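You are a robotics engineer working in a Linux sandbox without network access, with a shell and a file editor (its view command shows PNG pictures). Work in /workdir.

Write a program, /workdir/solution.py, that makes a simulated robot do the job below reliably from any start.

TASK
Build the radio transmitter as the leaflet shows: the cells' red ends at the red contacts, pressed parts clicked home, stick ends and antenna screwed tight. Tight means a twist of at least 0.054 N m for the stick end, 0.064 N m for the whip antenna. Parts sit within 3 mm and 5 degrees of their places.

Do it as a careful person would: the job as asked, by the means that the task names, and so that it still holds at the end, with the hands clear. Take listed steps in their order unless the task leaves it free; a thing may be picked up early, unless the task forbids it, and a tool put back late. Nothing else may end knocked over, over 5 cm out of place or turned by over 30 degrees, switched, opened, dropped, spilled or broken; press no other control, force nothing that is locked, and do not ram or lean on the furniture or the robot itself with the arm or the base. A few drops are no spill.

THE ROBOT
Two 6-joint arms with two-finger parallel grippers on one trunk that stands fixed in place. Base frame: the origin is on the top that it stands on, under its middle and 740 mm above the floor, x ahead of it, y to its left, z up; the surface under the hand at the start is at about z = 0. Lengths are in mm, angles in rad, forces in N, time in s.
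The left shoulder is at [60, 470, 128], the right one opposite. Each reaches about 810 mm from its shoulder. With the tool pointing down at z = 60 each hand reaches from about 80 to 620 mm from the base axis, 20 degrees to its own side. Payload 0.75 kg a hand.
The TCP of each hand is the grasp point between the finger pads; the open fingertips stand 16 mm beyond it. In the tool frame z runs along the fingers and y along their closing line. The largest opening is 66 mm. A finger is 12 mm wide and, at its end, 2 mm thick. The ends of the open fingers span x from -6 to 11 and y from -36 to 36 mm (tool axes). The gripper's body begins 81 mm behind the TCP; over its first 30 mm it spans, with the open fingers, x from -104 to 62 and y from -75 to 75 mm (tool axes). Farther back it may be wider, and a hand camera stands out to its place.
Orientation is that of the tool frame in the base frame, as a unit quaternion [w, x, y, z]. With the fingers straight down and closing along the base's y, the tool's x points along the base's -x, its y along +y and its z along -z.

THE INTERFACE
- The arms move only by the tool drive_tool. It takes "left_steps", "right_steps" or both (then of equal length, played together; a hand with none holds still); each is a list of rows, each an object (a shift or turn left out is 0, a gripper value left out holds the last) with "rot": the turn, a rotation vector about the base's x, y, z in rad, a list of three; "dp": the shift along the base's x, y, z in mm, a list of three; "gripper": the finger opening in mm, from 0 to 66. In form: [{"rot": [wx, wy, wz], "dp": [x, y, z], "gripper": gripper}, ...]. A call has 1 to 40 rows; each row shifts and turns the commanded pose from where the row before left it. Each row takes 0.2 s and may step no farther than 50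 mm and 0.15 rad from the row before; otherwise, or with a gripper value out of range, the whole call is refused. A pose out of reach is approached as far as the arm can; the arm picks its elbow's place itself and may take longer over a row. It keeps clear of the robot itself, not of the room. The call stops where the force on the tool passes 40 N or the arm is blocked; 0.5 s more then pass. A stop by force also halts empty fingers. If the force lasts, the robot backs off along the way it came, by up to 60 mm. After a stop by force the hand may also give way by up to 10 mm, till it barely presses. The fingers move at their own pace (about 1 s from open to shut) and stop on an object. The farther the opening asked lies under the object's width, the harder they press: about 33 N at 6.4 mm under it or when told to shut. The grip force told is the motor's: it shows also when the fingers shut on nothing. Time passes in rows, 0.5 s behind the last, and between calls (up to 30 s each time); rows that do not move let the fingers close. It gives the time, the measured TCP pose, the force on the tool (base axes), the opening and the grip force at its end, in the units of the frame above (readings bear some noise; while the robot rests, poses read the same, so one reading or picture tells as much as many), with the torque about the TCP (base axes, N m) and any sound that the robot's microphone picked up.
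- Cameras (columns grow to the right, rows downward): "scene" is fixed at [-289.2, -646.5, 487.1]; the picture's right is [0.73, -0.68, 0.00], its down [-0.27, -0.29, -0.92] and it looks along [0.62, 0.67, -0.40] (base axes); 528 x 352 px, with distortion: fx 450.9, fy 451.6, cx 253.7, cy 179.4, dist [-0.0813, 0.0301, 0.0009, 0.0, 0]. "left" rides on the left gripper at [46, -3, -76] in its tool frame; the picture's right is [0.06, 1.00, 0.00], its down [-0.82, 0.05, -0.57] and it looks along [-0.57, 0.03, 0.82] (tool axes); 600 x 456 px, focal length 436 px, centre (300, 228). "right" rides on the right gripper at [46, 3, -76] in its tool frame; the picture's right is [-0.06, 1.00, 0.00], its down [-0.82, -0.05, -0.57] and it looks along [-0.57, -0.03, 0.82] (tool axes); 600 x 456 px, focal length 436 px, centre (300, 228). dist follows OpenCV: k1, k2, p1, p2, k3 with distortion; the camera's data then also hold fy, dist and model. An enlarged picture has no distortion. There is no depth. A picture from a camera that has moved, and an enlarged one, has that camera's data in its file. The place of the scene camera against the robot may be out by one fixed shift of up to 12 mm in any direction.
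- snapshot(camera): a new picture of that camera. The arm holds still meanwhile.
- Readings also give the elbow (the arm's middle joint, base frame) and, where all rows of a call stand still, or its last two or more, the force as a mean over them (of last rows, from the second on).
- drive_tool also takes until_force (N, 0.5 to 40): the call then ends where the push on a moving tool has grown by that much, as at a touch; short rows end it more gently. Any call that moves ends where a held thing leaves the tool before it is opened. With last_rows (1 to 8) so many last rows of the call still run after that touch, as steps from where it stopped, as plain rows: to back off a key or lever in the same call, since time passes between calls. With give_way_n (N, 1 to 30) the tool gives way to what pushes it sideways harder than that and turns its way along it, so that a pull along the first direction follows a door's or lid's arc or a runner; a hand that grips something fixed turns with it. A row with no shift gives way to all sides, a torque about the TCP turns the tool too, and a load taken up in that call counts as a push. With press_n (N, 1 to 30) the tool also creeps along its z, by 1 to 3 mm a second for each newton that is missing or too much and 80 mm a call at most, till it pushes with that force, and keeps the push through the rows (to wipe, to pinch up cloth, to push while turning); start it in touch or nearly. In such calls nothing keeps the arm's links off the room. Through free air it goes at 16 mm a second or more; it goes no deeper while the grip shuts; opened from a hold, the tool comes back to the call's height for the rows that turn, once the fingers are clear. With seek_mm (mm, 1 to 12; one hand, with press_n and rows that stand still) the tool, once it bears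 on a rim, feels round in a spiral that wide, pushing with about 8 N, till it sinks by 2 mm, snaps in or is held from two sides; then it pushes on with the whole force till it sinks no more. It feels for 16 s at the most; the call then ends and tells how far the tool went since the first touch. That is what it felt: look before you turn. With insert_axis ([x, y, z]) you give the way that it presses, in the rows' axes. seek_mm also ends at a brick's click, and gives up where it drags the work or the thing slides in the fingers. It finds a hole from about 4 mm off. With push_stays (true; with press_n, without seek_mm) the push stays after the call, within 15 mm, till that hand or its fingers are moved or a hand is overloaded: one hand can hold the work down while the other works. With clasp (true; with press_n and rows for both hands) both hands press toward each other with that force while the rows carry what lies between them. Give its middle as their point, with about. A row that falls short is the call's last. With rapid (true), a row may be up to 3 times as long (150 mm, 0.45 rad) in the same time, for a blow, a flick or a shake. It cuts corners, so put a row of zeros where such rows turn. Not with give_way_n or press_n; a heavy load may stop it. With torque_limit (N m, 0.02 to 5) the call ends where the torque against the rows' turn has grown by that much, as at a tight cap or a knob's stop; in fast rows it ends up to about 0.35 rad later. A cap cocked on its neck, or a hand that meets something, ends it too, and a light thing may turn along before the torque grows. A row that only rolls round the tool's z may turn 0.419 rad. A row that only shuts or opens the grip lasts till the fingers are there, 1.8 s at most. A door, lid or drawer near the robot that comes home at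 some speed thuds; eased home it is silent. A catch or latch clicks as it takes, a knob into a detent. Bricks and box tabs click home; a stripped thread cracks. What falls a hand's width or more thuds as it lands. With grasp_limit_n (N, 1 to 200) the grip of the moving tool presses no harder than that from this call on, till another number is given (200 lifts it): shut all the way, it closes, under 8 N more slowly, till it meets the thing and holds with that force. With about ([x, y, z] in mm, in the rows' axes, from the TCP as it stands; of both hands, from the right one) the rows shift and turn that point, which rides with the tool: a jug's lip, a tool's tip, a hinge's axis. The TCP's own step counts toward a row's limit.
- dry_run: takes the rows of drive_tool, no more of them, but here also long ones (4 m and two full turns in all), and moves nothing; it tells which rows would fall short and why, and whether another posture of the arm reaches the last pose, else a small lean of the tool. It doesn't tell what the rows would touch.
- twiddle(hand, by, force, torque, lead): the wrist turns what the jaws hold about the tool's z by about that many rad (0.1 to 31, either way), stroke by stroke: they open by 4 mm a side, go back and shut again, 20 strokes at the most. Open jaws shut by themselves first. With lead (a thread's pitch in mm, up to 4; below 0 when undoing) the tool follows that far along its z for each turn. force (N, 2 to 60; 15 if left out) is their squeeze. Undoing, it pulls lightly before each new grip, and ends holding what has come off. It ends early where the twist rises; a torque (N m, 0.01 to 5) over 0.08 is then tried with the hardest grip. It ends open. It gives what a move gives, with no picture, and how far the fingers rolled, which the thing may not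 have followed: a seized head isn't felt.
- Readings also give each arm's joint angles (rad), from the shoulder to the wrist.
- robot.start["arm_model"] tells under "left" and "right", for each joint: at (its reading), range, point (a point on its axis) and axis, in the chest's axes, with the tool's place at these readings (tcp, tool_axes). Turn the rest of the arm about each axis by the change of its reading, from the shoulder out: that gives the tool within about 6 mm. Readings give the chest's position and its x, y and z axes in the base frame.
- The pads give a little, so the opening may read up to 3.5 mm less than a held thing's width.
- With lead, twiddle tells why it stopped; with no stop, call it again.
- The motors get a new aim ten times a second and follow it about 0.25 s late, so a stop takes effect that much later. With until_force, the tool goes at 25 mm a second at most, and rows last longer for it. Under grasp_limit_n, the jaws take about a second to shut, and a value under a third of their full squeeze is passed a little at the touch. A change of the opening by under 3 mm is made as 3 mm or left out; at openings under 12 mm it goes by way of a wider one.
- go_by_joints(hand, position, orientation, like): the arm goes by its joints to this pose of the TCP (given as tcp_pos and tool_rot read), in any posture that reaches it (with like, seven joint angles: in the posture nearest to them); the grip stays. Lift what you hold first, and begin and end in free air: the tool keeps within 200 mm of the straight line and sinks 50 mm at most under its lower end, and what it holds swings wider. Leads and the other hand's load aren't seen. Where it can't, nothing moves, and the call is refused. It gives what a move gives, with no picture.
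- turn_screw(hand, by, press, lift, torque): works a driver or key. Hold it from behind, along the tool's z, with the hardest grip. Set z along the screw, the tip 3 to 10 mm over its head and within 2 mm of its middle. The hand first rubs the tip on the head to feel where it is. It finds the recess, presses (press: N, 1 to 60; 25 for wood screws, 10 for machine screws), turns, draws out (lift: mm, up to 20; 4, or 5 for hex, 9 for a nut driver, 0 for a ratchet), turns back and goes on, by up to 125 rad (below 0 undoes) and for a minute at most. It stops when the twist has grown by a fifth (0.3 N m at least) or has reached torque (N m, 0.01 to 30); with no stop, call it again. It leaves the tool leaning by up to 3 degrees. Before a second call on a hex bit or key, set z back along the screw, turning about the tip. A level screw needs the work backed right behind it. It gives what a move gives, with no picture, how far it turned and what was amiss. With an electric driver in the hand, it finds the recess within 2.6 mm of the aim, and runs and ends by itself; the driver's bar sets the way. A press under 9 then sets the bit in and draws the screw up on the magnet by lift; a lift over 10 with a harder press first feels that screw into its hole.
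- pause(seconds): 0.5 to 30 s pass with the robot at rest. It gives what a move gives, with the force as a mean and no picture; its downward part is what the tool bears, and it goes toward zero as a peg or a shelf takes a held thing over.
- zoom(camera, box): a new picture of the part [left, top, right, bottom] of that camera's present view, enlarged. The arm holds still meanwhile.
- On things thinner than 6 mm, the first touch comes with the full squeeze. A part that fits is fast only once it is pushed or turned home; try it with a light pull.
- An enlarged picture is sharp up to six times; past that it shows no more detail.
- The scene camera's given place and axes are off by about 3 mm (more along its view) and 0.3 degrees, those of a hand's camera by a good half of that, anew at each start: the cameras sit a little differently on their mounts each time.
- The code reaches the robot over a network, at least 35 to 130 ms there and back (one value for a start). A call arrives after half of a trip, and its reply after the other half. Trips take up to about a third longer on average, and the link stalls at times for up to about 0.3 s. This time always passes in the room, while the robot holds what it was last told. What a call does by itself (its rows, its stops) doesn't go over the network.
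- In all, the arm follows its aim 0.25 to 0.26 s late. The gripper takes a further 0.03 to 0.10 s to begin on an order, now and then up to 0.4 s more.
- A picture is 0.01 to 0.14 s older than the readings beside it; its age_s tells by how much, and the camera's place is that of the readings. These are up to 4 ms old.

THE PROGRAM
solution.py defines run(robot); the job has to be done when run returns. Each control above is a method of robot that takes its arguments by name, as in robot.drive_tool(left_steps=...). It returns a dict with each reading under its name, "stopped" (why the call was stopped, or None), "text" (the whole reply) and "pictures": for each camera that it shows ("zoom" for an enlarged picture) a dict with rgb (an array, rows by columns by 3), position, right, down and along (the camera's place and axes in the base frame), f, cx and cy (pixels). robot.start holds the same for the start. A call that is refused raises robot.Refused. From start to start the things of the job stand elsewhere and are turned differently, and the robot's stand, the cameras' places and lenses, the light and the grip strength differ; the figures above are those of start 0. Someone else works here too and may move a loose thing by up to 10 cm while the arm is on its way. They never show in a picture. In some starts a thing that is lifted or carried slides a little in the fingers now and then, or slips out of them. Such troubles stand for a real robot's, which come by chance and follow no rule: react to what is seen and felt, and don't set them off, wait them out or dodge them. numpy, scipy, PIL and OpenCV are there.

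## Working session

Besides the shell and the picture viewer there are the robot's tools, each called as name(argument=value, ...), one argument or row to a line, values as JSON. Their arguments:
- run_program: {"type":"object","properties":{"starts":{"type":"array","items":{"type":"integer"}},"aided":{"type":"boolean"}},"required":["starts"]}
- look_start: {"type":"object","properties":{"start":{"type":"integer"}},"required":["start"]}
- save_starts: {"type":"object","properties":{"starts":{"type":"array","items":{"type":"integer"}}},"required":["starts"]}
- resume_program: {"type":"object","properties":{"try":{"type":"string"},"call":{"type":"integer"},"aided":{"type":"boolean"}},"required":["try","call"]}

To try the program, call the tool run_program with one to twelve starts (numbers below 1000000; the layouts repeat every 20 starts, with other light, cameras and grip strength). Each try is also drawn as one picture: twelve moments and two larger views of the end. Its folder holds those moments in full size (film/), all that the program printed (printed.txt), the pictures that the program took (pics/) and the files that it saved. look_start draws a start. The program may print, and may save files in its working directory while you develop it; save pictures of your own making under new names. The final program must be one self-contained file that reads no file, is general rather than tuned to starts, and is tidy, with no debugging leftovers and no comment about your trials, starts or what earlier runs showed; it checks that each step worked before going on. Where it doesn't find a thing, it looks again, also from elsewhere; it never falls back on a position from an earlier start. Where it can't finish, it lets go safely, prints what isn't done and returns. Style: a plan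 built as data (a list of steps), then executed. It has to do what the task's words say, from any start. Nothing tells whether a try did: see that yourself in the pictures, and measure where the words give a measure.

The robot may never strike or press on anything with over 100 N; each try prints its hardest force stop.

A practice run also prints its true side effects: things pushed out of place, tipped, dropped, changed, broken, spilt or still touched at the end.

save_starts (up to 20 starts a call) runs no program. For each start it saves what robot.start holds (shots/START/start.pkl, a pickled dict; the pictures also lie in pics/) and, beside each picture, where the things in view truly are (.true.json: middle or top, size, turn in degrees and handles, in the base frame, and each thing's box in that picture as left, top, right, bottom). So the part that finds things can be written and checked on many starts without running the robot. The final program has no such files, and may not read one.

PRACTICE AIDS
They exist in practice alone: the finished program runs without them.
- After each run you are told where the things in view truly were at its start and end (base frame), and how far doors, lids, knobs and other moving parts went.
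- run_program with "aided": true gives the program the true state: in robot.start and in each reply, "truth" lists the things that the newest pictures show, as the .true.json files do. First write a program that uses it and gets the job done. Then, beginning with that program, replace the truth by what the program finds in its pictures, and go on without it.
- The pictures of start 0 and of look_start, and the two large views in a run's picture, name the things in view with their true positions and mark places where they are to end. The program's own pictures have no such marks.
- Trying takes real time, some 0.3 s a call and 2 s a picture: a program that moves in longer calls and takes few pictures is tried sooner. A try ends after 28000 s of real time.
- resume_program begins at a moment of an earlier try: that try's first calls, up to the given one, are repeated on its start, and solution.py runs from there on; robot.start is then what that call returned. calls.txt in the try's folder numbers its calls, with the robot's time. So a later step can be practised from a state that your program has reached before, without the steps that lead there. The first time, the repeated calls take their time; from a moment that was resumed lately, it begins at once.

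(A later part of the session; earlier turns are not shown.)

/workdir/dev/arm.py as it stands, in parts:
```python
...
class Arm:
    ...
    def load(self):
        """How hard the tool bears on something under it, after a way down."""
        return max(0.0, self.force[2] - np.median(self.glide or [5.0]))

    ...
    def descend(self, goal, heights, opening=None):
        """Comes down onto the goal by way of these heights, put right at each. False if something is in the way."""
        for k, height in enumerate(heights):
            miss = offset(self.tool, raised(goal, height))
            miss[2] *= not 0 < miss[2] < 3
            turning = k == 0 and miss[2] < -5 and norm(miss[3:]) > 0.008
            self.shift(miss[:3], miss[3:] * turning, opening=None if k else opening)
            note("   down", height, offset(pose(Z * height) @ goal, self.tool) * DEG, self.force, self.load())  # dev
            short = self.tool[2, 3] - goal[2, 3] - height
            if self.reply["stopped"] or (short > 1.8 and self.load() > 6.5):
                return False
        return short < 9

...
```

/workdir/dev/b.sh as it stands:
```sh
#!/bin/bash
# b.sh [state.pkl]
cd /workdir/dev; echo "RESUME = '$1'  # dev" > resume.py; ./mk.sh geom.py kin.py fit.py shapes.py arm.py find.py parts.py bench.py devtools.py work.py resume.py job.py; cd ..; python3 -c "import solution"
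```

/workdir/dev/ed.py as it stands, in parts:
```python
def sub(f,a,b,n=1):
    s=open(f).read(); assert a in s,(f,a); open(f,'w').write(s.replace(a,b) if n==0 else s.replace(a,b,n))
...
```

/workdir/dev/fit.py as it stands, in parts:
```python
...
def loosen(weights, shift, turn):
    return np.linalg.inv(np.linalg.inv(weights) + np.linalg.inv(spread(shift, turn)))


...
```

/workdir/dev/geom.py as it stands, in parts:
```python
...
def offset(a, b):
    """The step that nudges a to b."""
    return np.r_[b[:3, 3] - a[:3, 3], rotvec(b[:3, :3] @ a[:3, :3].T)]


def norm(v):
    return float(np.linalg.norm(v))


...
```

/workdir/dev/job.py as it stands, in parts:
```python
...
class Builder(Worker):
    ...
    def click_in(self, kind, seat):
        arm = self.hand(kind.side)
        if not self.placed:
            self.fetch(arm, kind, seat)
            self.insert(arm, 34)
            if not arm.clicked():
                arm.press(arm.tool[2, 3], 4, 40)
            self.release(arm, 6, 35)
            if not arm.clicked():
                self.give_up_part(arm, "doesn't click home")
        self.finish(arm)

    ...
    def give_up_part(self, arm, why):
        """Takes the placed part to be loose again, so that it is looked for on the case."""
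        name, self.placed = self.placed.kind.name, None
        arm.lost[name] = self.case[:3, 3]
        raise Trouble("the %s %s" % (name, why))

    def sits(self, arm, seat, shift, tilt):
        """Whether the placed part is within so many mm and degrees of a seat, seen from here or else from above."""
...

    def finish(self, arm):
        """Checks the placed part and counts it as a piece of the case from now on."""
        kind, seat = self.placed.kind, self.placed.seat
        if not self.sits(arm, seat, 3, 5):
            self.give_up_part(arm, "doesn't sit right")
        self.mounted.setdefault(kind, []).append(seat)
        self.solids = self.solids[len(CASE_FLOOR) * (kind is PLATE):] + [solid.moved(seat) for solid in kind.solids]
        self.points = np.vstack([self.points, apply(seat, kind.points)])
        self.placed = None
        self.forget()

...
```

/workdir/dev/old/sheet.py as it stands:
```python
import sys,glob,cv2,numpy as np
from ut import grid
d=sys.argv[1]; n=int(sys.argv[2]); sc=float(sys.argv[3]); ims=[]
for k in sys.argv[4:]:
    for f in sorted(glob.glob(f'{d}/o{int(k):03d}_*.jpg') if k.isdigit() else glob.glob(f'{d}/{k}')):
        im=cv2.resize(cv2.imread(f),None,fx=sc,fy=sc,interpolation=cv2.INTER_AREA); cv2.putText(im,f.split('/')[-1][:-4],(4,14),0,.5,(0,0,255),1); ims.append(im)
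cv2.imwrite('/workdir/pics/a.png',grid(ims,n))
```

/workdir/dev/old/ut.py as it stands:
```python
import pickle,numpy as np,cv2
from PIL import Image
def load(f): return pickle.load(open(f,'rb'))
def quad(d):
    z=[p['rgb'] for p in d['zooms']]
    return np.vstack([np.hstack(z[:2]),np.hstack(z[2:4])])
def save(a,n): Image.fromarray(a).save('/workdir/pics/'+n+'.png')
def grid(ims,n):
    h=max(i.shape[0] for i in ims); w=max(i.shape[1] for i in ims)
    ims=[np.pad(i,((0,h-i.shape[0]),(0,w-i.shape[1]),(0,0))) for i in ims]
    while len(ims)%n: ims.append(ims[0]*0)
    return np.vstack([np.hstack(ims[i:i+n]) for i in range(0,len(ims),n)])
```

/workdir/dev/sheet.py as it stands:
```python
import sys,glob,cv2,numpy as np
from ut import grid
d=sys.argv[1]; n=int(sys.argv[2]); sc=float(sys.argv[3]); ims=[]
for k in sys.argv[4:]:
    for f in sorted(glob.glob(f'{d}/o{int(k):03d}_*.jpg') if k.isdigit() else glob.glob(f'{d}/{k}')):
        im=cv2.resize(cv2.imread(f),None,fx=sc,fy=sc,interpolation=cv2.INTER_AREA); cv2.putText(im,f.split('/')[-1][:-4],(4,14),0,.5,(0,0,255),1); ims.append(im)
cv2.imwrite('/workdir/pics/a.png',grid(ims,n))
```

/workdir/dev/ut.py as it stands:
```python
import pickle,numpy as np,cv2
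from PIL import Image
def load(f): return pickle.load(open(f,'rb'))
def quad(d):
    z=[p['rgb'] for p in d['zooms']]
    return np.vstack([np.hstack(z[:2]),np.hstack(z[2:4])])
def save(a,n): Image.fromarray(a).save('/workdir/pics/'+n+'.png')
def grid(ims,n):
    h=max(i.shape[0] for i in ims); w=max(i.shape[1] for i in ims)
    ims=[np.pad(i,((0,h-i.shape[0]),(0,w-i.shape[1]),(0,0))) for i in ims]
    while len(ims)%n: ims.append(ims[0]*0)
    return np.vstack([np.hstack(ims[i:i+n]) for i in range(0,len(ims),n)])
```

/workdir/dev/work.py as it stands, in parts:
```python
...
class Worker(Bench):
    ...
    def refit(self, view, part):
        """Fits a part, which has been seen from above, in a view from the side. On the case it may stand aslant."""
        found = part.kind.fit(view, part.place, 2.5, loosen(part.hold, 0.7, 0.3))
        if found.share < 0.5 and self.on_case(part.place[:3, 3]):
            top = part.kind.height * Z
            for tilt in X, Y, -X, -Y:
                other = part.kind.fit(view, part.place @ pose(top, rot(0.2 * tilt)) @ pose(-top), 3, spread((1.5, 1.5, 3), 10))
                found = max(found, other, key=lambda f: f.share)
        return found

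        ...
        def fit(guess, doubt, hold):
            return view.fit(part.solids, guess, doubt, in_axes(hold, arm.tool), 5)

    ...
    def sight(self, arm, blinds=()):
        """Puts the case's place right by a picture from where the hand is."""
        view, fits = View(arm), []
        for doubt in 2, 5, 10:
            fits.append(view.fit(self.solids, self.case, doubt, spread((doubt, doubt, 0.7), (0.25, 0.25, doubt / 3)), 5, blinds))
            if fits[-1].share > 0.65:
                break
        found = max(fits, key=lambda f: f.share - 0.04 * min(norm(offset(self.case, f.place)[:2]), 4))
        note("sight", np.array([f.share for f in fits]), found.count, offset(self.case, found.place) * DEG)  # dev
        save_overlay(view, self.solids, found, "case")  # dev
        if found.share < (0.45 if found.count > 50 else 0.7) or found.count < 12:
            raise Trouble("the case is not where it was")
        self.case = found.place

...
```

```bash
cd /workdir; awk '/===== first stick/,/===== second stick/' runs/044_start77/log.txt | grep -v "painted" | cut -c1-200 | sed -n 25,62p; echo; awk '/===== first stick/,/===== second stick/' runs/044_start79/log.txt | grep -v "painted" | cut -c1-200 | sed -n 1,22p
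```

```text
ends [0.13, 0.245] [ 365.91 -268.67    3.18] 135.28
lean grasp 16.0 0.19
spot 0.7 [ 386.26 -426.54    9.85]
hover [7. 7.] 0.81 100 [ 0.71 -0.85  0.    0.    0.   -0.2 ] [ 366.62 -269.52    3.18] [  0.     0.   -44.93]
      pic 93
   down 15 [ 0.41  0.04  0.56 -0.04 -0.03  0.3 ] [1.1 1.2 1.9] 0.0
   down 5 [ 0.34 -0.37 -0.56 -0.12 -0.04  0.53] [0.2 1.1 3.2] 0.7
   down 0 [ 0.67 -0.06  2.02 -0.09 -0.15  0.4 ] [-2.5  0.7  9.3] 6.8
TROUBLE first stick end the fingers met something beside the stick end
case? right 0.66 0.94 201 [251.96 -26.06   0.41] -169.99
candidates 0.0 [(0.99, 0.0, array([ 299., -223.])), (0.81, 0.0, array([518., -29.])), (1.11, 6, array([ 365., -270.]))]
inspect stick end 6 [ 365.14 -270.37    3.  ] [0.64 0.44 0.42 0.43 0.84 0.58 0.38 0.4  0.4  0.78] 0.84 100 [ 365.48 -269.02    3.  ] [  0.     0.   135.21]
      pic 94
      pic 95
      pic 96
ends [0.12, 0.322] [ 365.12 -268.66    4.3 ] 135.21
lean grasp 5.24 0.19
spot 0.73 [ 312.   -282.09    9.85]
hover [3.02 3.98] 0.82 100 [ 1.06 -0.49  0.    0.    0.   -0.04] [ 366.18 -269.15    4.3 ] [  0.     0.   -44.85]
      pic 97
   down 22 [-0.45 -0.06  0.16 -0.04  0.09  0.12] [0.7 2.  3.2] 0.4
   down 13 [ 1.12 -1.02 -0.37  0.07  0.05  0.07] [0.1 1.2 3.1] 0.0
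   down 7 [ 0.8  -1.14  0.36 -0.    0.05 -0.06] [0.6 1.6 3. ] 0.0
   down 3 [ 0.12 -0.59  0.69 -0.04  0.02 -0.2 ] [0.9 1.9 2.9] 0.0
   down 0 [ 0.1  -0.45  0.75 -0.14  0.02 -0.23] [-1.1  0.7  5.2] 2.2
gripped 10.6 12 [-4.  -4.3  7.7]
   down 14 [0.01 0.62 0.64 0.29 0.06 0.27] [ 1.3 -0.2  2.1] 0.0
   down 9 [ 0.53 -0.1   0.06  0.36  0.08  0.2 ] [2.1 0.4 2.5] 0.0
   SAID right stopped in row 5 (right hand): the force on the tool changed by as much as was asked; the commanded pose now lies on the row's line, as far along as t
set down [ 0.75 -0.07  5.39  0.43  0.41 -0.36] [-0.1  1.4  1.6] stopped in row 5 (right hand): the force on the tool changed by as much as was asked; the commanded pose now lies on the row's line, as 
inspect stick end 0.0 [ 312.71 -287.98    0.  ] [0.83 0.11 0.06 0.07 0.77 0.71 0.05 0.   0.01 0.73] 0.83 116 [ 312.18 -290.62    5.34] [0.   0.   0.11]
      pic 98
choose 0.41 12 [-2.12  2.12 23.  ] [ 0.71 -0.71  0.  ] [1. 0. 0.] pick alone 0.36
hover [7. 7.] 0.85 156 [ 0.18  0.12  0.21 -0.16  0.14  0.33] [ 312.35 -290.49    5.54] [-0.16  0.14  0.43]
      pic 99
   down 15 [ 0.27  0.3   0.95  0.06  0.06 -0.32] [0.8 0.7 3.6] 0.5
   down 5 [-0.62 -0.2  -0.72  0.02  0.13 -0.19] [ 1.4 -0.3  3.8] 0.7
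   down 0 [-0.12 -0.01 -0.34  0.06  0.05 -0.21] [0.8 0.  3.1] 0.0

===== first stick end real 718 cpu 37 sim 584.0 MB 340
STATE 12 call 532
candidates 0.0 [(0.72, 0.0, array([ 429., -341.])), (1.08, 6, array([ 365., -196.])), (1.01, 6, array([ 347., -229.]))]
inspect stick end 6 [ 364.97 -195.98    3.  ] [ 0.84  0.01  0.55  0.5   0.87  0.78 -0.05  0.47  0.5   0.81] 0.87 100 [ 364.61 -195.19    3.  ] [  0.     0.   168.99]
      pic 79
      pic 80
TROUBLE first stick end the stick end has moved
case? right 0.64 0.91 214 [254.56 -19.81   0.16] -179.66
candidates 0.0 [(0.8, 0.0, array([ 429., -341.])), (1.11, 6, array([ 365., -196.])), (0.99, 6, array([ 342., -227.]))]
inspect stick end 6 [ 364.91 -195.92    3.  ] [ 0.88  0.01  0.55  0.6   0.87  0.82 -0.05  0.51  0.48  0.81] 0.88 100 [ 364.71 -194.92    3.  ] [  0.     0.   169.03]
      pic 81
      pic 82
ends [0.145] [ 364.84 -194.71    5.25] 169.03
lean grasp 16.0 -0.39
spot 0.72 [ 348. -306.    0.]
hover [7. 7.] 0.82 100 [-0.63  0.43  0.    0.    0.    0.  ] [ 364.21 -194.28    5.25] [  0.     0.   169.03]
      pic 83
   down 15 [ 0.35  0.46  0.8   0.19 -0.09  0.24] [0.1 0.1 2.6] 0.0
   down 5 [-1.08 -0.61  0.41  0.22 -0.11  0.25] [ 0.8 -0.3  2.9] 0.0
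   down 0 [-0.33 -0.04 -1.11  0.14 -0.04  0.24] [0.2 0.3 2.3] 0.0
gripped 10.5 12 [-0.1 -0.3  5. ]
   down 14 [-0.07  1.15  0.06  0.03 -0.   -0.12] [0.3 0.6 3.3] 0.3
```

```bash
cd /workdir/dev; cat ed.py; python3 - <<'E'
from ed import *
sub('arm.py','''if self.reply["stopped"] or (short > 1.8 and self.load() > 6.5):''','''if self.reply["stopped"] or (short > max(1.8, 3.5 - height) and self.load() > 6.5):''')
sub('work.py','''0.04 * min(norm(offset(self.case, f.place)[:2]), 4))''','''0.04 * min(norm(offset(self.case, f.place)[:3]), 4))''')
sub('work.py','''        found = part.kind.fit(view, part.place, 2.5, loosen(part.hold, 0.7, 0.3))
''','''        found = part.kind.fit(view, part.place, 2.5, loosen(part.hold, 0.7, 0.3))
        if found.share < 0.7:
            other = part.kind.fit(view, part.place, 5, loosen(part.hold, 2, 0.3))
            found = other if other.share > found.share + 0.1 else found
''')
sub('job.py','''                self.give_up_part(arm, "doesn't click home")
        self.finish(arm)''','''                self.give_up_part(arm, "doesn't click home")
        self.finish(arm, 4, 7)''')
sub('job.py','''    def finish(self, arm):
        """Checks the placed part and counts it as a piece of the case from now on."""''','''    def finish(self, arm, shift=3, tilt=5):
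        """Checks the placed part and counts it as a piece of the case from now on."""''')
sub('job.py','''self.sits(arm, seat, 3, 5)''','''self.sits(arm, seat, shift, tilt)''')
E
./b.sh
```

```text
def sub(f,a,b,n=1):
    s=open(f).read(); assert a in s,(f,a); open(f,'w').write(s.replace(a,b) if n==0 else s.replace(a,b,n))
def cut(f,a,b,new):
    s=open(f).read(); i=s.index(a); j=s.index(b,i) if b else len(s); open(f,'w').write(s[:i]+new+s[j:])
```

run_program(
  starts=[71,72,73,74,75,76,84,85,87,89],
)

```text
start 71: the program ran to its end; ended at 969 s after 815 calls; force stops 0; side effects: none; picture: runs/050_start71/film.png
truly, at the start (base frame, mm): transmitter case middle [273.0, 83.0, 22.0], turned 29.0 degrees; red gimbal middle [411.0, -154.0, 28.0], turned -92.0 degrees; blue gimbal middle [409.0, -234.0, 28.0], turned -92.0 degrees; face plate middle [387.0, 331.0, 19.0], turned -100.0 degrees; screen middle [279.0, 363.0, 12.0], turned -154.0 degrees; radio module middle [276.0, 278.0, 14.0], turned -89.0 degrees; stick end middle [342.0, -140.0, 16.0], turned -91.0 degrees; trim knob middle [294.0, -172.0, 13.0], turned -118.0 degrees; round cell middle [241.0, -120.0, 18.0], turned -7.0 degrees; stick end middle [348.0, -218.0, 11.0], turned 11.0 degrees; trim knob middle [333.0, -180.0, 13.0], turned 6.0 degrees; round cell middle [299.0, -212.0, 15.0], turned 159.0 degrees; whip antenna middle [408.0, -300.0, 40.0], turned -91.0 degrees; gimbal tray middle [340.0, -218.0, 8.0], turned -91.0 degrees; face plate tray middle [352.0, 337.0, 7.0], turned -100.0 degrees; transmitter leaflet middle [619.0, 40.0, 133.0], turned -88.0 degrees
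truly, at the end (base frame, mm): transmitter case middle [251.0, -17.0, 22.0], turned 178.0 degrees; red gimbal middle [300.0, -38.0, 28.0], turned 178.0 degrees; blue gimbal middle [200.0, -35.0, 28.0], turned 88.0 degrees; face plate middle [251.0, -17.0, 36.0], turned 178.0 degrees; screen middle [252.0, 19.0, 39.0], turned 178.0 degrees; stick end middle [200.0, -35.0, 52.0], turned 36.0 degrees; trim knob middle [323.0, -73.0, 43.0], turned -139.0 degrees; stick end middle [300.0, -38.0, 52.0], turned -2.0 degrees; trim knob middle [175.0, -69.0, 43.0], turned -131.0 degrees; whip antenna middle [249.0, -71.0, 71.0], turned 179.0 degrees; face plate tray middle [352.0, 337.0, 7.0], turned -100.0 degrees; gimbal tray middle [334.0, -223.0, 8.0], turned -91.0 degrees
first cell: the cell slipped out of the fingers
the transmitter is built

start 72: the program ran to its end; ended at 1004 s after 810 calls; force stops 0; side effects: none; picture: runs/050_start72/film.png
truly, at the start (base frame, mm): transmitter case middle [385.0, 53.0, 22.0], turned -112.0 degrees; red gimbal middle [427.0, -151.0, 28.0], turned -93.0 degrees; blue gimbal middle [430.0, -213.0, 28.0], turned -89.0 degrees; face plate middle [410.0, 312.0, 19.0], turned -88.0 degrees; screen middle [295.0, 353.0, 12.0], turned -88.0 degrees; radio module middle [300.0, 258.0, 14.0], turned -88.0 degrees; stick end middle [358.0, -122.0, 16.0], turned -89.0 degrees; trim knob middle [399.0, -260.0, 13.0], turned 106.0 degrees; round cell middle [256.0, -99.0, 18.0], turned -28.0 degrees; stick end middle [359.0, -170.0, 16.0], turned -89.0 degrees; trim knob middle [269.0, -269.0, 13.0], turned 123.0 degrees; round cell middle [291.0, -190.0, 17.0], turned -76.0 degrees; whip antenna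 middle [431.0, -279.0, 40.0], turned -89.0 degrees; gimbal tray middle [359.0, -200.0, 8.0], turned -89.0 degrees; transmitter leaflet middle [624.0, 90.0, 133.0], turned -90.0 degrees; face plate tray middle [374.0, 311.0, 7.0], turned -88.0 degrees
truly, at the end (base frame, mm): transmitter case middle [244.0, -7.0, 22.0], turned 179.0 degrees; red gimbal middle [294.0, -28.0, 28.0], turned -92.0 degrees; blue gimbal middle [193.0, -26.0, 28.0], turned 88.0 degrees; face plate middle [244.0, -7.0, 36.0], turned 179.0 degrees; screen middle [245.0, 29.0, 39.0], turned -1.0 degrees; stick end middle [294.0, -28.0, 52.0], turned -45.0 degrees; trim knob middle [317.0, -63.0, 43.0], turned -142.0 degrees; stick end middle [193.0, -26.0, 52.0], turned 48.0 degrees; trim knob middle [169.0, -59.0, 43.0], turned 136.0 degrees; whip antenna middle [243.0, -61.0, 71.0], turned 179.0 degrees; face plate tray middle [374.0, 311.0, 7.0], turned -88.0 degrees; gimbal tray middle [350.0, -209.0, 8.0], turned -87.0 degrees
the transmitter is built

start 73: the program ran to its end; ended at 1089 s after 850 calls; force stops 0; side effects: none; picture: runs/050_start73/film.png
truly, at the start (base frame, mm): transmitter case middle [348.0, 36.0, 22.0], turned 0.0 degrees; red gimbal middle [380.0, -206.0, 28.0], turned -105.0 degrees; blue gimbal middle [336.0, -282.0, 28.0], turned -79.0 degrees; face plate middle [338.0, 321.0, 20.0], turned 75.0 degrees; screen middle [196.0, 327.0, 12.0], turned 98.0 degrees; radio module middle [213.0, 219.0, 14.0], turned -92.0 degrees; stick end middle [354.0, -116.0, 6.0], turned -64.0 degrees; round cell middle [161.0, -144.0, 9.0], turned 133.0 degrees; stick end middle [273.0, -214.0, 11.0], turned 135.0 degrees; trim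 knob middle [339.0, -170.0, 13.0], turned 102.0 degrees; round cell middle [212.0, -283.0, 19.0], turned -105.0 degrees; whip antenna middle [343.0, -347.0, 40.0], turned -105.0 degrees; transmitter leaflet middle [560.0, 21.0, 133.0], turned -89.0 degrees; gimbal tray middle [296.0, -252.0, 8.0], turned -105.0 degrees; face plate tray middle [291.0, 266.0, 7.0], turned -92.0 degrees
truly, at the end (base frame, mm): transmitter case middle [250.0, -11.0, 22.0], turned -179.0 degrees; red gimbal middle [300.0, -31.0, 28.0], turned 0.0 degrees; blue gimbal middle [200.0, -32.0, 28.0], turned 1.0 degrees; face plate middle [250.0, -11.0, 36.0], turned -179.0 degrees; screen middle [249.0, 25.0, 39.0], turned -179.0 degrees; stick end middle [200.0, -32.0, 52.0], turned -21.0 degrees; stick end middle [300.0, -31.0, 52.0], turned -3.0 degrees; trim knob middle [176.0, -66.0, 43.0], turned -120.0 degrees; whip antenna middle [250.0, -65.0, 71.0], turned -91.0 degrees; face plate tray middle [289.0, 267.0, 7.0], turned -92.0 degrees; gimbal tray middle [293.0, -253.0, 8.0], turned -106.0 degrees
radio module: the radio module has moved
the transmitter is built

start 74: the program ran to its end; ended at 1033 s after 863 calls; force stops 0; side effects: none; picture: runs/050_start74/film.png
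truly, at the start (base frame, mm): transmitter case middle [368.0, 73.0, 22.0], turned -165.0 degrees; red gimbal middle [452.0, -161.0, 28.0], turned -90.0 degrees; blue gimbal middle [348.0, -258.0, 28.0], turned -14.0 degrees; face plate middle [370.0, 321.0, 19.0], turned -101.0 degrees; screen middle [260.0, 421.0, 12.0], turned 56.0 degrees; radio module middle [238.0, 331.0, 14.0], turned -12.0 degrees; stick end middle [351.0, -130.0, 12.0], turned 84.0 degrees; trim knob middle [483.0, -266.0, 13.0], turned -79.0 degrees; round cell middle [220.0, -176.0, 9.0], turned 175.0 degrees; stick end middle [369.0, -199.0, 12.0], turned -111.0 degrees; trim knob middle [242.0, -320.0, 8.0], turned -140.0 degrees; round cell middle [222.0, -265.0, 9.0], turned -3.0 degrees; whip antenna middle [452.0, -307.0, 40.0], turned -90.0 degrees; gimbal tray middle [382.0, -227.0, 8.0], turned -90.0 degrees; face plate tray middle [334.0, 328.0, 7.0], turned -101.0 degrees; transmitter leaflet middle [626.0, 19.0, 133.0], turned -90.0 degrees
truly, at the end (base frame, mm): transmitter case middle [236.0, -21.0, 22.0], turned -173.0 degrees; red gimbal middle [288.0, -35.0, 28.0], turned -174.0 degrees; blue gimbal middle [188.0, -47.0, 28.0], turned -174.0 degrees; face plate middle [236.0, -21.0, 36.0], turned -173.0 degrees; screen middle [232.0, 15.0, 39.0], turned 7.0 degrees; trim knob middle [169.0, -83.0, 43.0], turned 61.0 degrees; stick end middle [188.0, -47.0, 52.0], turned -129.0 degrees; trim knob middle [316.0, -66.0, 43.0], turned -127.0 degrees; whip antenna middle [242.0, -75.0, 71.0], turned -46.0 degrees; face plate tray middle [334.0, 328.0, 7.0], turned -101.0 degrees; gimbal tray middle [379.0, -227.0, 8.0], turned -91.0 degrees
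the transmitter is built

start 75: the program ran to its end; ended at 1067 s after 871 calls; force stops 0; side effects: none; picture: runs/050_start75/film.png
truly, at the start (base frame, mm): transmitter case middle [277.0, -3.0, 22.0], turned -85.0 degrees; red gimbal middle [390.0, -179.0, 28.0], turned -90.0 degrees; blue gimbal middle [390.0, -259.0, 28.0], turned -90.0 degrees; face plate middle [335.0, 242.0, 19.0], turned -99.0 degrees; screen middle [229.0, 305.0, 12.0], turned -99.0 degrees; radio module middle [165.0, 274.0, 9.0], turned 174.0 degrees; stick end middle [342.0, -163.0, 12.0], turned 69.0 degrees; trim knob middle [312.0, -178.0, 13.0], turned -124.0 degrees; round cell middle [167.0, -181.0, 9.0], turned -178.0 degrees; stick end middle [294.0, -232.0, 12.0], turned -48.0 degrees; trim knob middle [427.0, -292.0, 13.0], turned -153.0 degrees; round cell middle [176.0, -322.0, 9.0], turned 90.0 degrees; whip antenna middle [390.0, -325.0, 40.0], turned -90.0 degrees; transmitter leaflet middle [558.0, 19.0, 133.0], turned -89.0 degrees; gimbal tray middle [320.0, -245.0, 8.0], turned -90.0 degrees; face plate tray middle [299.0, 248.0, 7.0], turned -99.0 degrees
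truly, at the end (base frame, mm): transmitter case middle [235.0, -29.0, 22.0], turned -169.0 degrees; red gimbal middle [288.0, -39.0, 28.0], turned 12.0 degrees; blue gimbal middle [190.0, -59.0, 28.0], turned 101.0 degrees; face plate middle [235.0, -29.0, 36.0], turned -169.0 degrees; screen middle [228.0, 6.0, 39.0], turned -169.0 degrees; stick end middle [190.0, -59.0, 52.0], turned -167.0 degrees; trim knob middle [173.0, -96.0, 43.0], turned -43.0 degrees; stick end middle [288.0, -39.0, 52.0], turned 125.0 degrees; trim knob middle [318.0, -67.0, 43.0], turned -146.0 degrees; whip antenna middle [246.0, -82.0, 71.0], turned -10.0 degrees; face plate tray middle [299.0, 248.0, 7.0], turned -99.0 degrees; gimbal tray middle [318.0, -246.0, 8.0], turned -91.0 degrees
first trim knob: the trim knob has moved
the transmitter is built

start 76: the program ran to its end; ended at 1064 s after 869 calls; force stops 0; side effects: none; picture: runs/050_start76/film.png
truly, at the start (base frame, mm): transmitter case middle [359.0, 42.0, 22.0], turned 97.0 degrees; red gimbal middle [321.0, -276.0, 28.0], turned 18.0 degrees; blue gimbal middle [422.0, -212.0, 28.0], turned -90.0 degrees; face plate middle [385.0, 308.0, 19.0], turned -93.0 degrees; screen middle [274.0, 359.0, 12.0], turned -93.0 degrees; radio module middle [265.0, 286.0, 14.0], turned -62.0 degrees; stick end middle [322.0, -154.0, 11.0], turned -29.0 degrees; trim knob middle [216.0, -237.0, 8.0], turned 174.0 degrees; round cell middle [217.0, -169.0, 9.0], turned 86.0 degrees; stick end middle [352.0, -168.0, 16.0], turned -90.0 degrees; trim knob middle [216.0, -102.0, 8.0], turned 98.0 degrees; round cell middle [283.0, -191.0, 17.0], turned -84.0 degrees; whip antenna middle [422.0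, -278.0, 40.0], turned -90.0 degrees; gimbal tray middle [352.0, -198.0, 8.0], turned -90.0 degrees; face plate tray middle [349.0, 310.0, 7.0], turned -93.0 degrees; transmitter leaflet middle [602.0, 19.0, 133.0], turned -93.0 degrees
truly, at the end (base frame, mm): transmitter case middle [222.0, -7.0, 22.0], turned -171.0 degrees; red gimbal middle [275.0, -18.0, 28.0], turned 101.0 degrees; blue gimbal middle [176.0, -34.0, 28.0], turned 101.0 degrees; face plate middle [222.0, -7.0, 36.0], turned -170.0 degrees; screen middle [216.0, 29.0, 39.0], turned 10.0 degrees; stick end middle [176.0, -34.0, 52.0], turned 79.0 degrees; trim knob middle [158.0, -72.0, 43.0], turned -23.0 degrees; stick end middle [275.0, -18.0, 52.0], turned -34.0 degrees; trim knob middle [304.0, -48.0, 43.0], turned 91.0 degrees; whip antenna middle [231.0, -60.0, 71.0], turned -174.0 degrees; face plate tray middle [349.0, 310.0, 7.0], turned -93.0 degrees; gimbal tray middle [344.0, -205.0, 8.0], turned -91.0 degrees
first cell: the cell has slid too far in the fingers
first cell: the cell has slid too far in the fingers
the transmitter is built

start 84: the program ran to its end; ended at 1186 s after 973 calls; force stops 0; side effects: none; picture: runs/050_start84/film.png
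truly, at the start (base frame, mm): transmitter case middle [346.0, 99.0, 22.0], turned -88.0 degrees; red gimbal middle [377.0, -127.0, 28.0], turned 87.0 degrees; blue gimbal middle [402.0, -213.0, 28.0], turned -93.0 degrees; face plate middle [398.0, 345.0, 19.0], turned -86.0 degrees; screen middle [274.0, 374.0, 12.0], turned -119.0 degrees; radio module middle [290.0, 288.0, 14.0], turned -86.0 degrees; stick end middle [298.0, -106.0, 11.0], turned -2.0 degrees; trim knob middle [285.0, -162.0, 13.0], turned -40.0 degrees; round cell middle [144.0, -122.0, 9.0], turned -113.0 degrees; stick end middle [359.0, -200.0, 11.0], turned 85.0 degrees; trim knob middle [423.0, -153.0, 13.0], turned 73.0 degrees; round cell middle [222.0, -363.0, 9.0], turned -180.0 degrees; whip antenna middle [399.0, -279.0, 40.0], turned -93.0 degrees; gimbal tray middle [333.0, -196.0, 8.0], turned -93.0 degrees; face plate tray middle [362.0, 343.0, 7.0], turned -86.0 degrees; transmitter leaflet middle [620.0, 109.0, 133.0], turned -90.0 degrees
truly, at the end (base frame, mm): transmitter case middle [265.0, 6.0, 22.0], turned -180.0 degrees; red gimbal middle [315.0, -14.0, 28.0], turned 179.0 degrees; blue gimbal middle [215.0, -14.0, 28.0], turned 91.0 degrees; face plate middle [265.0, 6.0, 36.0], turned -180.0 degrees; screen middle [265.0, 42.0, 39.0], turned 180.0 degrees; stick end middle [315.0, -14.0, 52.0], turned -46.0 degrees; trim knob middle [191.0, -48.0, 43.0], turned -41.0 degrees; stick end middle [215.0, -14.0, 52.0], turned -67.0 degrees; trim knob middle [339.0, -48.0, 43.0], turned 75.0 degrees; whip antenna middle [265.0, -48.0, 71.0], turned 179.0 degrees; face plate tray middle [362.0, 343.0, 7.0], turned -86.0 degrees; gimbal tray middle [330.0, -197.0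, 8.0], turned -94.0 degrees
second cell: the cell slipped out of the fingers
face plate: the face plate slipped out of the fingers
the transmitter is built

start 85: the program ran to its end; ended at 1060 s after 887 calls; force stops 0; side effects: none; picture: runs/050_start85/film.png
truly, at the start (base frame, mm): transmitter case middle [286.0, 13.0, 22.0], turned 88.0 degrees; red gimbal middle [240.0, -171.0, 28.0], turned 101.0 degrees; blue gimbal middle [313.0, -167.0, 28.0], turned 108.0 degrees; face plate middle [354.0, 318.0, 19.0], turned 95.0 degrees; screen middle [191.0, 285.0, 12.0], turned -118.0 degrees; radio module middle [268.0, 182.0, 14.0], turned 3.0 degrees; stick end middle [252.0, -268.0, 12.0], turned 120.0 degrees; trim knob middle [383.0, -209.0, 13.0], turned 41.0 degrees; round cell middle [170.0, -202.0, 9.0], turned -180.0 degrees; stick end middle [300.0, -285.0, 12.0], turned -114.0 degrees; trim knob middle [168.0, -336.0, 8.0], turned 150.0 degrees; round cell middle [170.0, -281.0, 9.0], turned -164.0 degrees; whip antenna middle [399.0, -174.0, 40.0], turned 0.0 degrees; gimbal tray middle [319.0, -244.0, 8.0], turned 0.0 degrees; transmitter leaflet middle [562.0, 17.0, 133.0], turned -87.0 degrees; face plate tray middle [280.0, 256.0, 7.0], turned -84.0 degrees
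truly, at the end (base frame, mm): transmitter case middle [241.0, -27.0, 22.0], turned 178.0 degrees; red gimbal middle [290.0, -49.0, 28.0], turned -1.0 degrees; blue gimbal middle [190.0, -46.0, 28.0], turned 178.0 degrees; face plate middle [241.0, -27.0, 36.0], turned 179.0 degrees; screen middle [242.0, 9.0, 39.0], turned -2.0 degrees; stick end middle [190.0, -46.0, 52.0], turned 21.0 degrees; trim knob middle [314.0, -83.0, 43.0], turned 134.0 degrees; trim knob middle [166.0, -79.0, 43.0], turned 87.0 degrees; whip antenna middle [240.0, -81.0, 71.0], turned 101.0 degrees; face plate tray middle [279.0, 259.0, 7.0], turned -85.0 degrees; gimbal tray middle [315.0, -248.0, 8.0], turned 0.0 degrees
red gimbal: the case is not where it was
first stick end: the stick end has moved
the transmitter is built

start 87: the program ran to its end; ended at 1052 s after 845 calls; force stops 0; side effects: none; picture: runs/050_start87/film.png
truly, at the start (base frame, mm): transmitter case middle [298.0, 8.0, 22.0], turned 177.0 degrees; red gimbal middle [392.0, -164.0, 28.0], turned 91.0 degrees; blue gimbal middle [411.0, -242.0, 28.0], turned -178.0 degrees; face plate middle [309.0, 299.0, 19.0], turned -76.0 degrees; screen middle [187.0, 316.0, 12.0], turned -76.0 degrees; radio module middle [211.0, 224.0, 14.0], turned -76.0 degrees; stick end middle [290.0, -112.0, 6.0], turned 102.0 degrees; trim knob middle [418.0, -290.0, 13.0], turned 84.0 degrees; stick end middle [348.0, -161.0, 11.0], turned 3.0 degrees; trim knob middle [384.0, -373.0, 8.0], turned -125.0 degrees; whip antenna middle [390.0, -325.0, 40.0], turned -90.0 degrees; gimbal tray middle [320.0, -245.0, 8.0], turned -90.0 degrees; transmitter leaflet middle [561.0, 2.0, 133.0], turned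 -91.0 degrees; face plate tray middle [274.0, 290.0, 7.0], turned -76.0 degrees
truly, at the end (base frame, mm): transmitter case middle [248.0, -13.0, 22.0], turned 180.0 degrees; red gimbal middle [298.0, -33.0, 28.0], turned 91.0 degrees; blue gimbal middle [198.0, -32.0, 28.0], turned -1.0 degrees; face plate middle [248.0, -13.0, 36.0], turned 180.0 degrees; screen middle [249.0, 23.0, 39.0], turned 0.0 degrees; stick end middle [198.0, -32.0, 52.0], turned 21.0 degrees; trim knob middle [174.0, -66.0, 43.0], turned -93.0 degrees; stick end middle [298.0, -33.0, 52.0], turned 159.0 degrees; trim knob middle [322.0, -67.0, 43.0], turned -102.0 degrees; whip antenna middle [248.0, -67.0, 71.0], turned 174.0 degrees; face plate tray middle [274.0, 290.0, 7.0], turned -76.0 degrees; gimbal tray middle [317.0, -246.0, 8.0], turned -91.0 degrees
the transmitter is built

start 89: the program ran to its end; ended at 688 s after 544 calls; force stops 0; side effects: none; picture: runs/050_start89/film.png
truly, at the start (base frame, mm): transmitter case middle [307.0, -17.0, 22.0], turned -5.0 degrees; red gimbal middle [371.0, -166.0, 28.0], turned -78.0 degrees; blue gimbal middle [388.0, -244.0, 28.0], turned -78.0 degrees; face plate middle [310.0, 242.0, 19.0], turned -110.0 degrees; screen middle [208.0, 302.0, 12.0], turned -107.0 degrees; radio module middle [184.0, 240.0, 14.0], turned -1.0 degrees; trim knob middle [228.0, -209.0, 13.0], turned 95.0 degrees; round cell middle [171.0, -213.0, 9.0], turned -70.0 degrees; stick end middle [324.0, -235.0, 12.0], turned -132.0 degrees; trim knob middle [315.0, -185.0, 13.0], turned 142.0 degrees; whip antenna middle [403.0, -309.0, 40.0], turned -78.0 degrees; gimbal tray middle [317.0, -246.0, 8.0], turned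 -78.0 degrees; face plate tray middle [270.0, 237.0, 7.0], turned -107.0 degrees; transmitter leaflet middle [575.0, 10.0, 133.0], turned -89.0 degrees
truly, at the end (base frame, mm): transmitter case middle [255.0, -27.0, 22.0], turned -160.0 degrees; red gimbal middle [308.0, -28.0, 28.0], turned 20.0 degrees; blue gimbal middle [215.0, -62.0, 28.0], turned 20.0 degrees; face plate middle [309.0, 242.0, 19.0], turned -111.0 degrees; screen middle [208.0, 302.0, 12.0], turned -107.0 degrees; radio module middle [260.0, -42.0, 15.0], turned 20.0 degrees; trim knob middle [228.0, -209.0, 13.0], turned 95.0 degrees; round cell middle [281.0, 23.0, 20.0], turned -160.0 degrees; stick end middle [325.0, -237.0, 11.0], turned -44.0 degrees; trim knob middle [315.0, -185.0, 13.0], turned 142.0 degrees; round cell middle [202.0, -5.0, 20.0], turned -161.0 degrees; whip antenna middle [403.0, -309.0, 40.0], turned -78.0 degrees; gimbal tray middle [317.0, -246.0, 8.0], turned -78.0 degrees; face plate tray middle [270.0, 237.0, 7.0], turned -107.0 degrees
face plate: the case is not where it was
face plate: the case is not where it was
face plate: the case is not where it was
face plate: the case is not where it was
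face plate: the case is not where it was
face plate: the case is not where it was
not done: face plate, screen, first trim knob, second trim knob, first stick end, second stick end, whip antenna
```

```bash
cd /workdir; awk '/===== face plate/,0' runs/050_start89/log.txt | grep -v "down\|painted" | cut -c1-200 | head -70
```

```text
===== face plate real 567 cpu 36 sim 410.0 MB 316
STATE 8 call 340
case? left 0.48 0.66 336 [251.   -25.84  -0.18] -159.35
candidates 0.0 [(np.float64(0.58), 0.0, array([304., 243.]))]
inspect face plate 0.0 [304.23 242.88  11.  ] [1.   0.49 1.   0.94 0.42 0.94] 1.0 355 [304.89 243.38  14.59] [   0.08    0.08 -109.18]
      pic 46
choose 0.33 24 [-0.  6. 22.] [ 0. -1.  0.] [1. 0. 0.] pick alone 0.34
hover [7. 7.] 0.97 209 [-0.6  -0.09 -0.58 -0.11 -0.2   0.03] [304.3  243.29  14.01] [   0.19   -0.16 -109.15]
      pic 47
gripped 23.1 24 [-0.4  0.2  7.1]
in hand 0.9 266 [ 0.09 -0.48  0.12  0.13 -0.07 -0.14] [ 5.89 -0.48 22.43] 23.1
      pic 48
sight [0.9] 44 [-0.13 -0.15 -0.88  0.04  0.03 -0.06]
      pic 49
in hand 0.92 272 [-0.01 -0.    0.   -0.03 -0.06 -0.  ] [ 5.88 -0.48 22.43] 23.1
      pic 50
sight [0.68] 44 [ 0.15 -0.72 -0.03  0.02  0.03  0.35]
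      pic 51
TROUBLE face plate the case is not where it was
case? right 0.49 0.67 312 [250.95 -23.11  -0.17] -159.57
in hand 0.92 270 [ 0.08  0.01 -0.03 -0.05  0.1  -0.06] [ 5.96 -0.47 22.41] 23.1
      pic 52
sight [0.55 0.64 0.63] 29 [-0.68 -1.79 -0.3   0.02 -0.01 -1.03]
      pic 53
TROUBLE face plate the case is not where it was
case? right 0.49 0.67 312 [251.01 -23.04  -0.07] -159.57
   SAID left stopped in row 10 (left hand): the force on the tool changed by as much as was asked; the commanded pose now lies on the row's line, as far along as t
candidates 0.0 [(np.float64(0.62), 0.0, array([303., 243.]))]
inspect face plate 0.0 [302.67 243.22  11.  ] [1.   0.5  1.   0.94 0.44 0.94] 1.0 358 [303.79 243.19  14.85] [   0.13    0.09 -109.66]
      pic 54
choose 0.33 24 [-0.  6. 22.] [ 0. -1.  0.] [1. 0. 0.] pick alone 0.34
hover [7. 7.] 0.98 215 [-0.16 -0.34 -1.02 -0.15 -0.17  0.05] [303.64 242.86  13.83] [   0.19   -0.17 -109.6 ]
      pic 55
gripped 23.1 24 [0.5 1.2 6.5]
in hand 0.9 272 [ 0.27 -0.5  -0.04  0.24 -0.07 -0.05] [ 6.45 -0.46 21.87] 23.1
      pic 56
sight [0.54 0.59 0.62] 32 [-0.69 -1.81 -0.47  0.03  0.   -0.94]
      pic 57
TROUBLE face plate the case is not where it was
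case? right 0.5 0.67 304 [250.99 -22.99  -0.07] -159.61
   SAID left stopped in row 10 (left hand): the force on the tool changed by as much as was asked; the commanded pose now lies on the row's line, as far along as t
candidates 0.0 [(np.float64(0.62), 0.0, array([303., 245.]))]
inspect face plate 0.0 [303.35 245.02  11.  ] [1.   0.5  1.   0.94 0.43 0.94] 1.0 353 [304.43 244.25  14.58] [   0.12    0.02 -109.79]
      pic 58
choose 0.33 24 [-0.  6. 22.] [ 0. -1.  0.] [1. 0. 0.] pick alone 0.34
hover [7. 7.] 0.95 204 [-0.21 -0.15 -0.82 -0.1  -0.16  0.04] [304.22 244.1   13.75] [   0.21   -0.18 -109.75]
      pic 59
gripped 23.1 24 [-0.4 -0.4  6.3]
in hand 0.91 271 [ 0.14 -0.52 -0.1   0.16 -0.07 -0.15] [ 5.56 -0.44 21.93] 23.1
      pic 60
sight [0.69] 29 [ 0.21 -1.94  0.06  0.01  0.01  0.15]
      pic 61
TROUBLE face plate the case is not where it was
case? right 0.48 0.73 335 [250.97 -22.88  -0.02] -159.6
   SAID left stopped in row 9 (left hand): the force on the tool changed by as much as was asked; the commanded pose now lies on the row's line, as far along as th
candidates 0.0 [(np.float64(0.6), 0.0, array([304., 244.]))]
inspect face plate 0.0 [304.14 244.18  11.  ] [1.   0.51 1.   0.94 0.44 0.94] 1.0 351 [304.38 243.41  14.75] [   0.14    0.04 -110.48]
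      pic 62
choose 0.33 24 [-0.  6. 22.] [ 0. -1.  0.] [1. 0. 0.] pick alone 0.34
hover [7. 7.] 0.98 203 [-0.2  -0.2  -0.86 -0.13 -0.13  0.07] [304.18 243.2   13.9 ] [   0.18   -0.17 -110.41]
      pic 63
gripped 23.1 24 [0.1 0.1 5.9]
in hand 0.91 269 [ 0.28 -0.52 -0.08  0.15 -0.09 -0.1 ] [ 5.93 -0.43 21.84] 23.1
      pic 64
sight [0.57 0.63 0.57] 32 [-0.92 -1.85 -0.37  0.02 -0.01 -0.94]
      pic 65
TROUBLE face plate the case is not where it was
case? right 0.48 0.71 327 [251.33 -22.86   0.11] -159.57
   SAID left stopped in row 9 (left hand): the force on the tool changed by as much as was asked; the commanded pose now lies on the row's line, as far along as th
candidates 0.0 [(np.float64(0.58), 0.0, array([304., 245.]))]
```

```bash
cd /workdir/dev; python3 sheet.py ../runs/050_start89 3 1.0 49 51 53 57 61 65; for n in 71 72 73 74 75 76 84 85 87; do awk '/===== face plate/,/===== screen/' ../runs/050_start$n/log.txt | grep "^sight\|^choose" | cut -c1-110; echo; done; grep "case goal\|align" ../runs/050_start89/log.txt
```

```text
choose 0.42 24 [ 0.   -3.87 20.76] [-0.    0.97  0.25] [1. 0. 0.] pick alone 0.29
sight [0.75] 190 [-0.58 -0.92  0.78 -0.09  0.03  0.01]
sight [0.64 0.64 0.64] 178 [ 0.12 -0.24 -0.21 -0.05  0.05  0.06]
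sight [0.68] 187 [ 0.86 -0.53  0.21 -0.08  0.06  0.07]

choose 0.35 24 [ 0.   -3.87 20.76] [-0.    0.97  0.25] [1. 0. 0.] pick alone 0.23
sight [0.68] 210 [-0.42 -0.38 -0.72  0.09 -0.03 -0.11]
sight [0.69] 205 [ 0.09 -0.34 -0.17 -0.03  0.1   0.04]
sight [0.77] 201 [ 0.08  0.44  0.18 -0.03  0.1   0.02]

choose 0.41 24 [ 0.  0. 22.] [-0.  1.  0.] [1. 0. 0.] pick alone 0.34
sight [0.77] 167 [ 0.06 -0.21 -1.25  0.04 -0.09 -0.44]
sight [0.76] 191 [-0.17 -0.23  0.23 -0.05  0.03 -0.02]
sight [0.82] 189 [ 0.15 -0.36 -0.06 -0.06  0.01  0.26]

choose 0.38 24 [ 0.   -3.87 20.76] [-0.    0.97  0.25] [1. 0. 0.] pick alone 0.29
sight [0.69] 175 [ 0.08  0.02  0.07  0.02 -0.04  0.11]
sight [0.63 0.63 0.63] 185 [ 0.2   0.25 -0.68  0.05 -0.02  0.02]
sight [0.66] 181 [-0.53 -0.35  0.38 -0.03  0.06  0.11]

choose 0.32 24 [ 0.  0. 22.] [-0.  1.  0.] [1. 0. 0.] pick alone 0.31
sight [0.75] 179 [-0.36 -0.01  0.15 -0.08 -0.02  0.09]
sight [0.64 0.64 0.64] 183 [-0.06 -0.01  0.03 -0.   -0.03 -0.  ]
sight [0.81] 189 [ 0.4   0.66 -0.82 -0.   -0.02  0.01]

choose 0.36 24 [ 0.  0. 22.] [-0.  1.  0.] [1. 0. 0.] pick alone 0.31
sight [0.76] 165 [ 0.   -0.55 -0.89  0.04 -0.02  0.01]
sight [0.71] 177 [ 0.06 -0.01 -0.07 -0.03  0.01  0.03]
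sight [0.8] 170 [-0.03 -0.06 -0.27 -0.01  0.01  0.04]

choose 0.43 24 [ 0.   -3.87 20.76] [-0.    0.97  0.25] [1. 0. 0.] pick alone 0.26
choose 0.47 24 [ 0.  0. 22.] [-0.  1.  0.] [1. 0. 0.] pick alone 0.34
sight [0.68] 168 [-0.62 -0.79 -0.01 -0.03  0.01  0.3 ]
sight [0.65 0.65 0.65] 182 [ 0.05 -0.46  0.2  -0.04 -0.03  0.01]
sight [0.74] 179 [-0.22  0.11 -0.11 -0.02 -0.01 -0.17]

choose 0.36 24 [ 0.  0. 22.] [-0.  1.  0.] [1. 0. 0.] pick alone 0.32
sight [0.73] 186 [-0.63 -0.48 -0.52  0.   -0.17  0.28]
sight [0.69] 178 [-0.15  0.05 -0.33 -0.03 -0.03  0.05]
sight [0.77] 166 [ 0.04  0.42  0.17 -0.04 -0.01  0.04]

choose 0.43 24 [ 0.  0. 22.] [-0.  1.  0.] [1. 0. 0.] pick alone 0.34
sight [0.76] 176 [ 0.84  0.5  -0.9   0.   -0.09  0.08]
sight [0.73] 200 [ 0.    0.09  0.05  0.02 -0.04  0.01]
sight [0.83] 192 [-0.05  0.33 -0.21  0.    0.01 -0.02]

align right [-1.66  4.2   0.01] [ 0.21 -0.42] 0.93 [ 0.   -0.18 -0.11  2.49  0.46  1.98]
case goal [250.   -25.   200.01] 17.79 30.0
align left [-0.18 -2.09  0.01] [ 0.08 -0.05] 1.52 [ 0.21 -0.21  0.3   0.43  1.57 -1.29]
```

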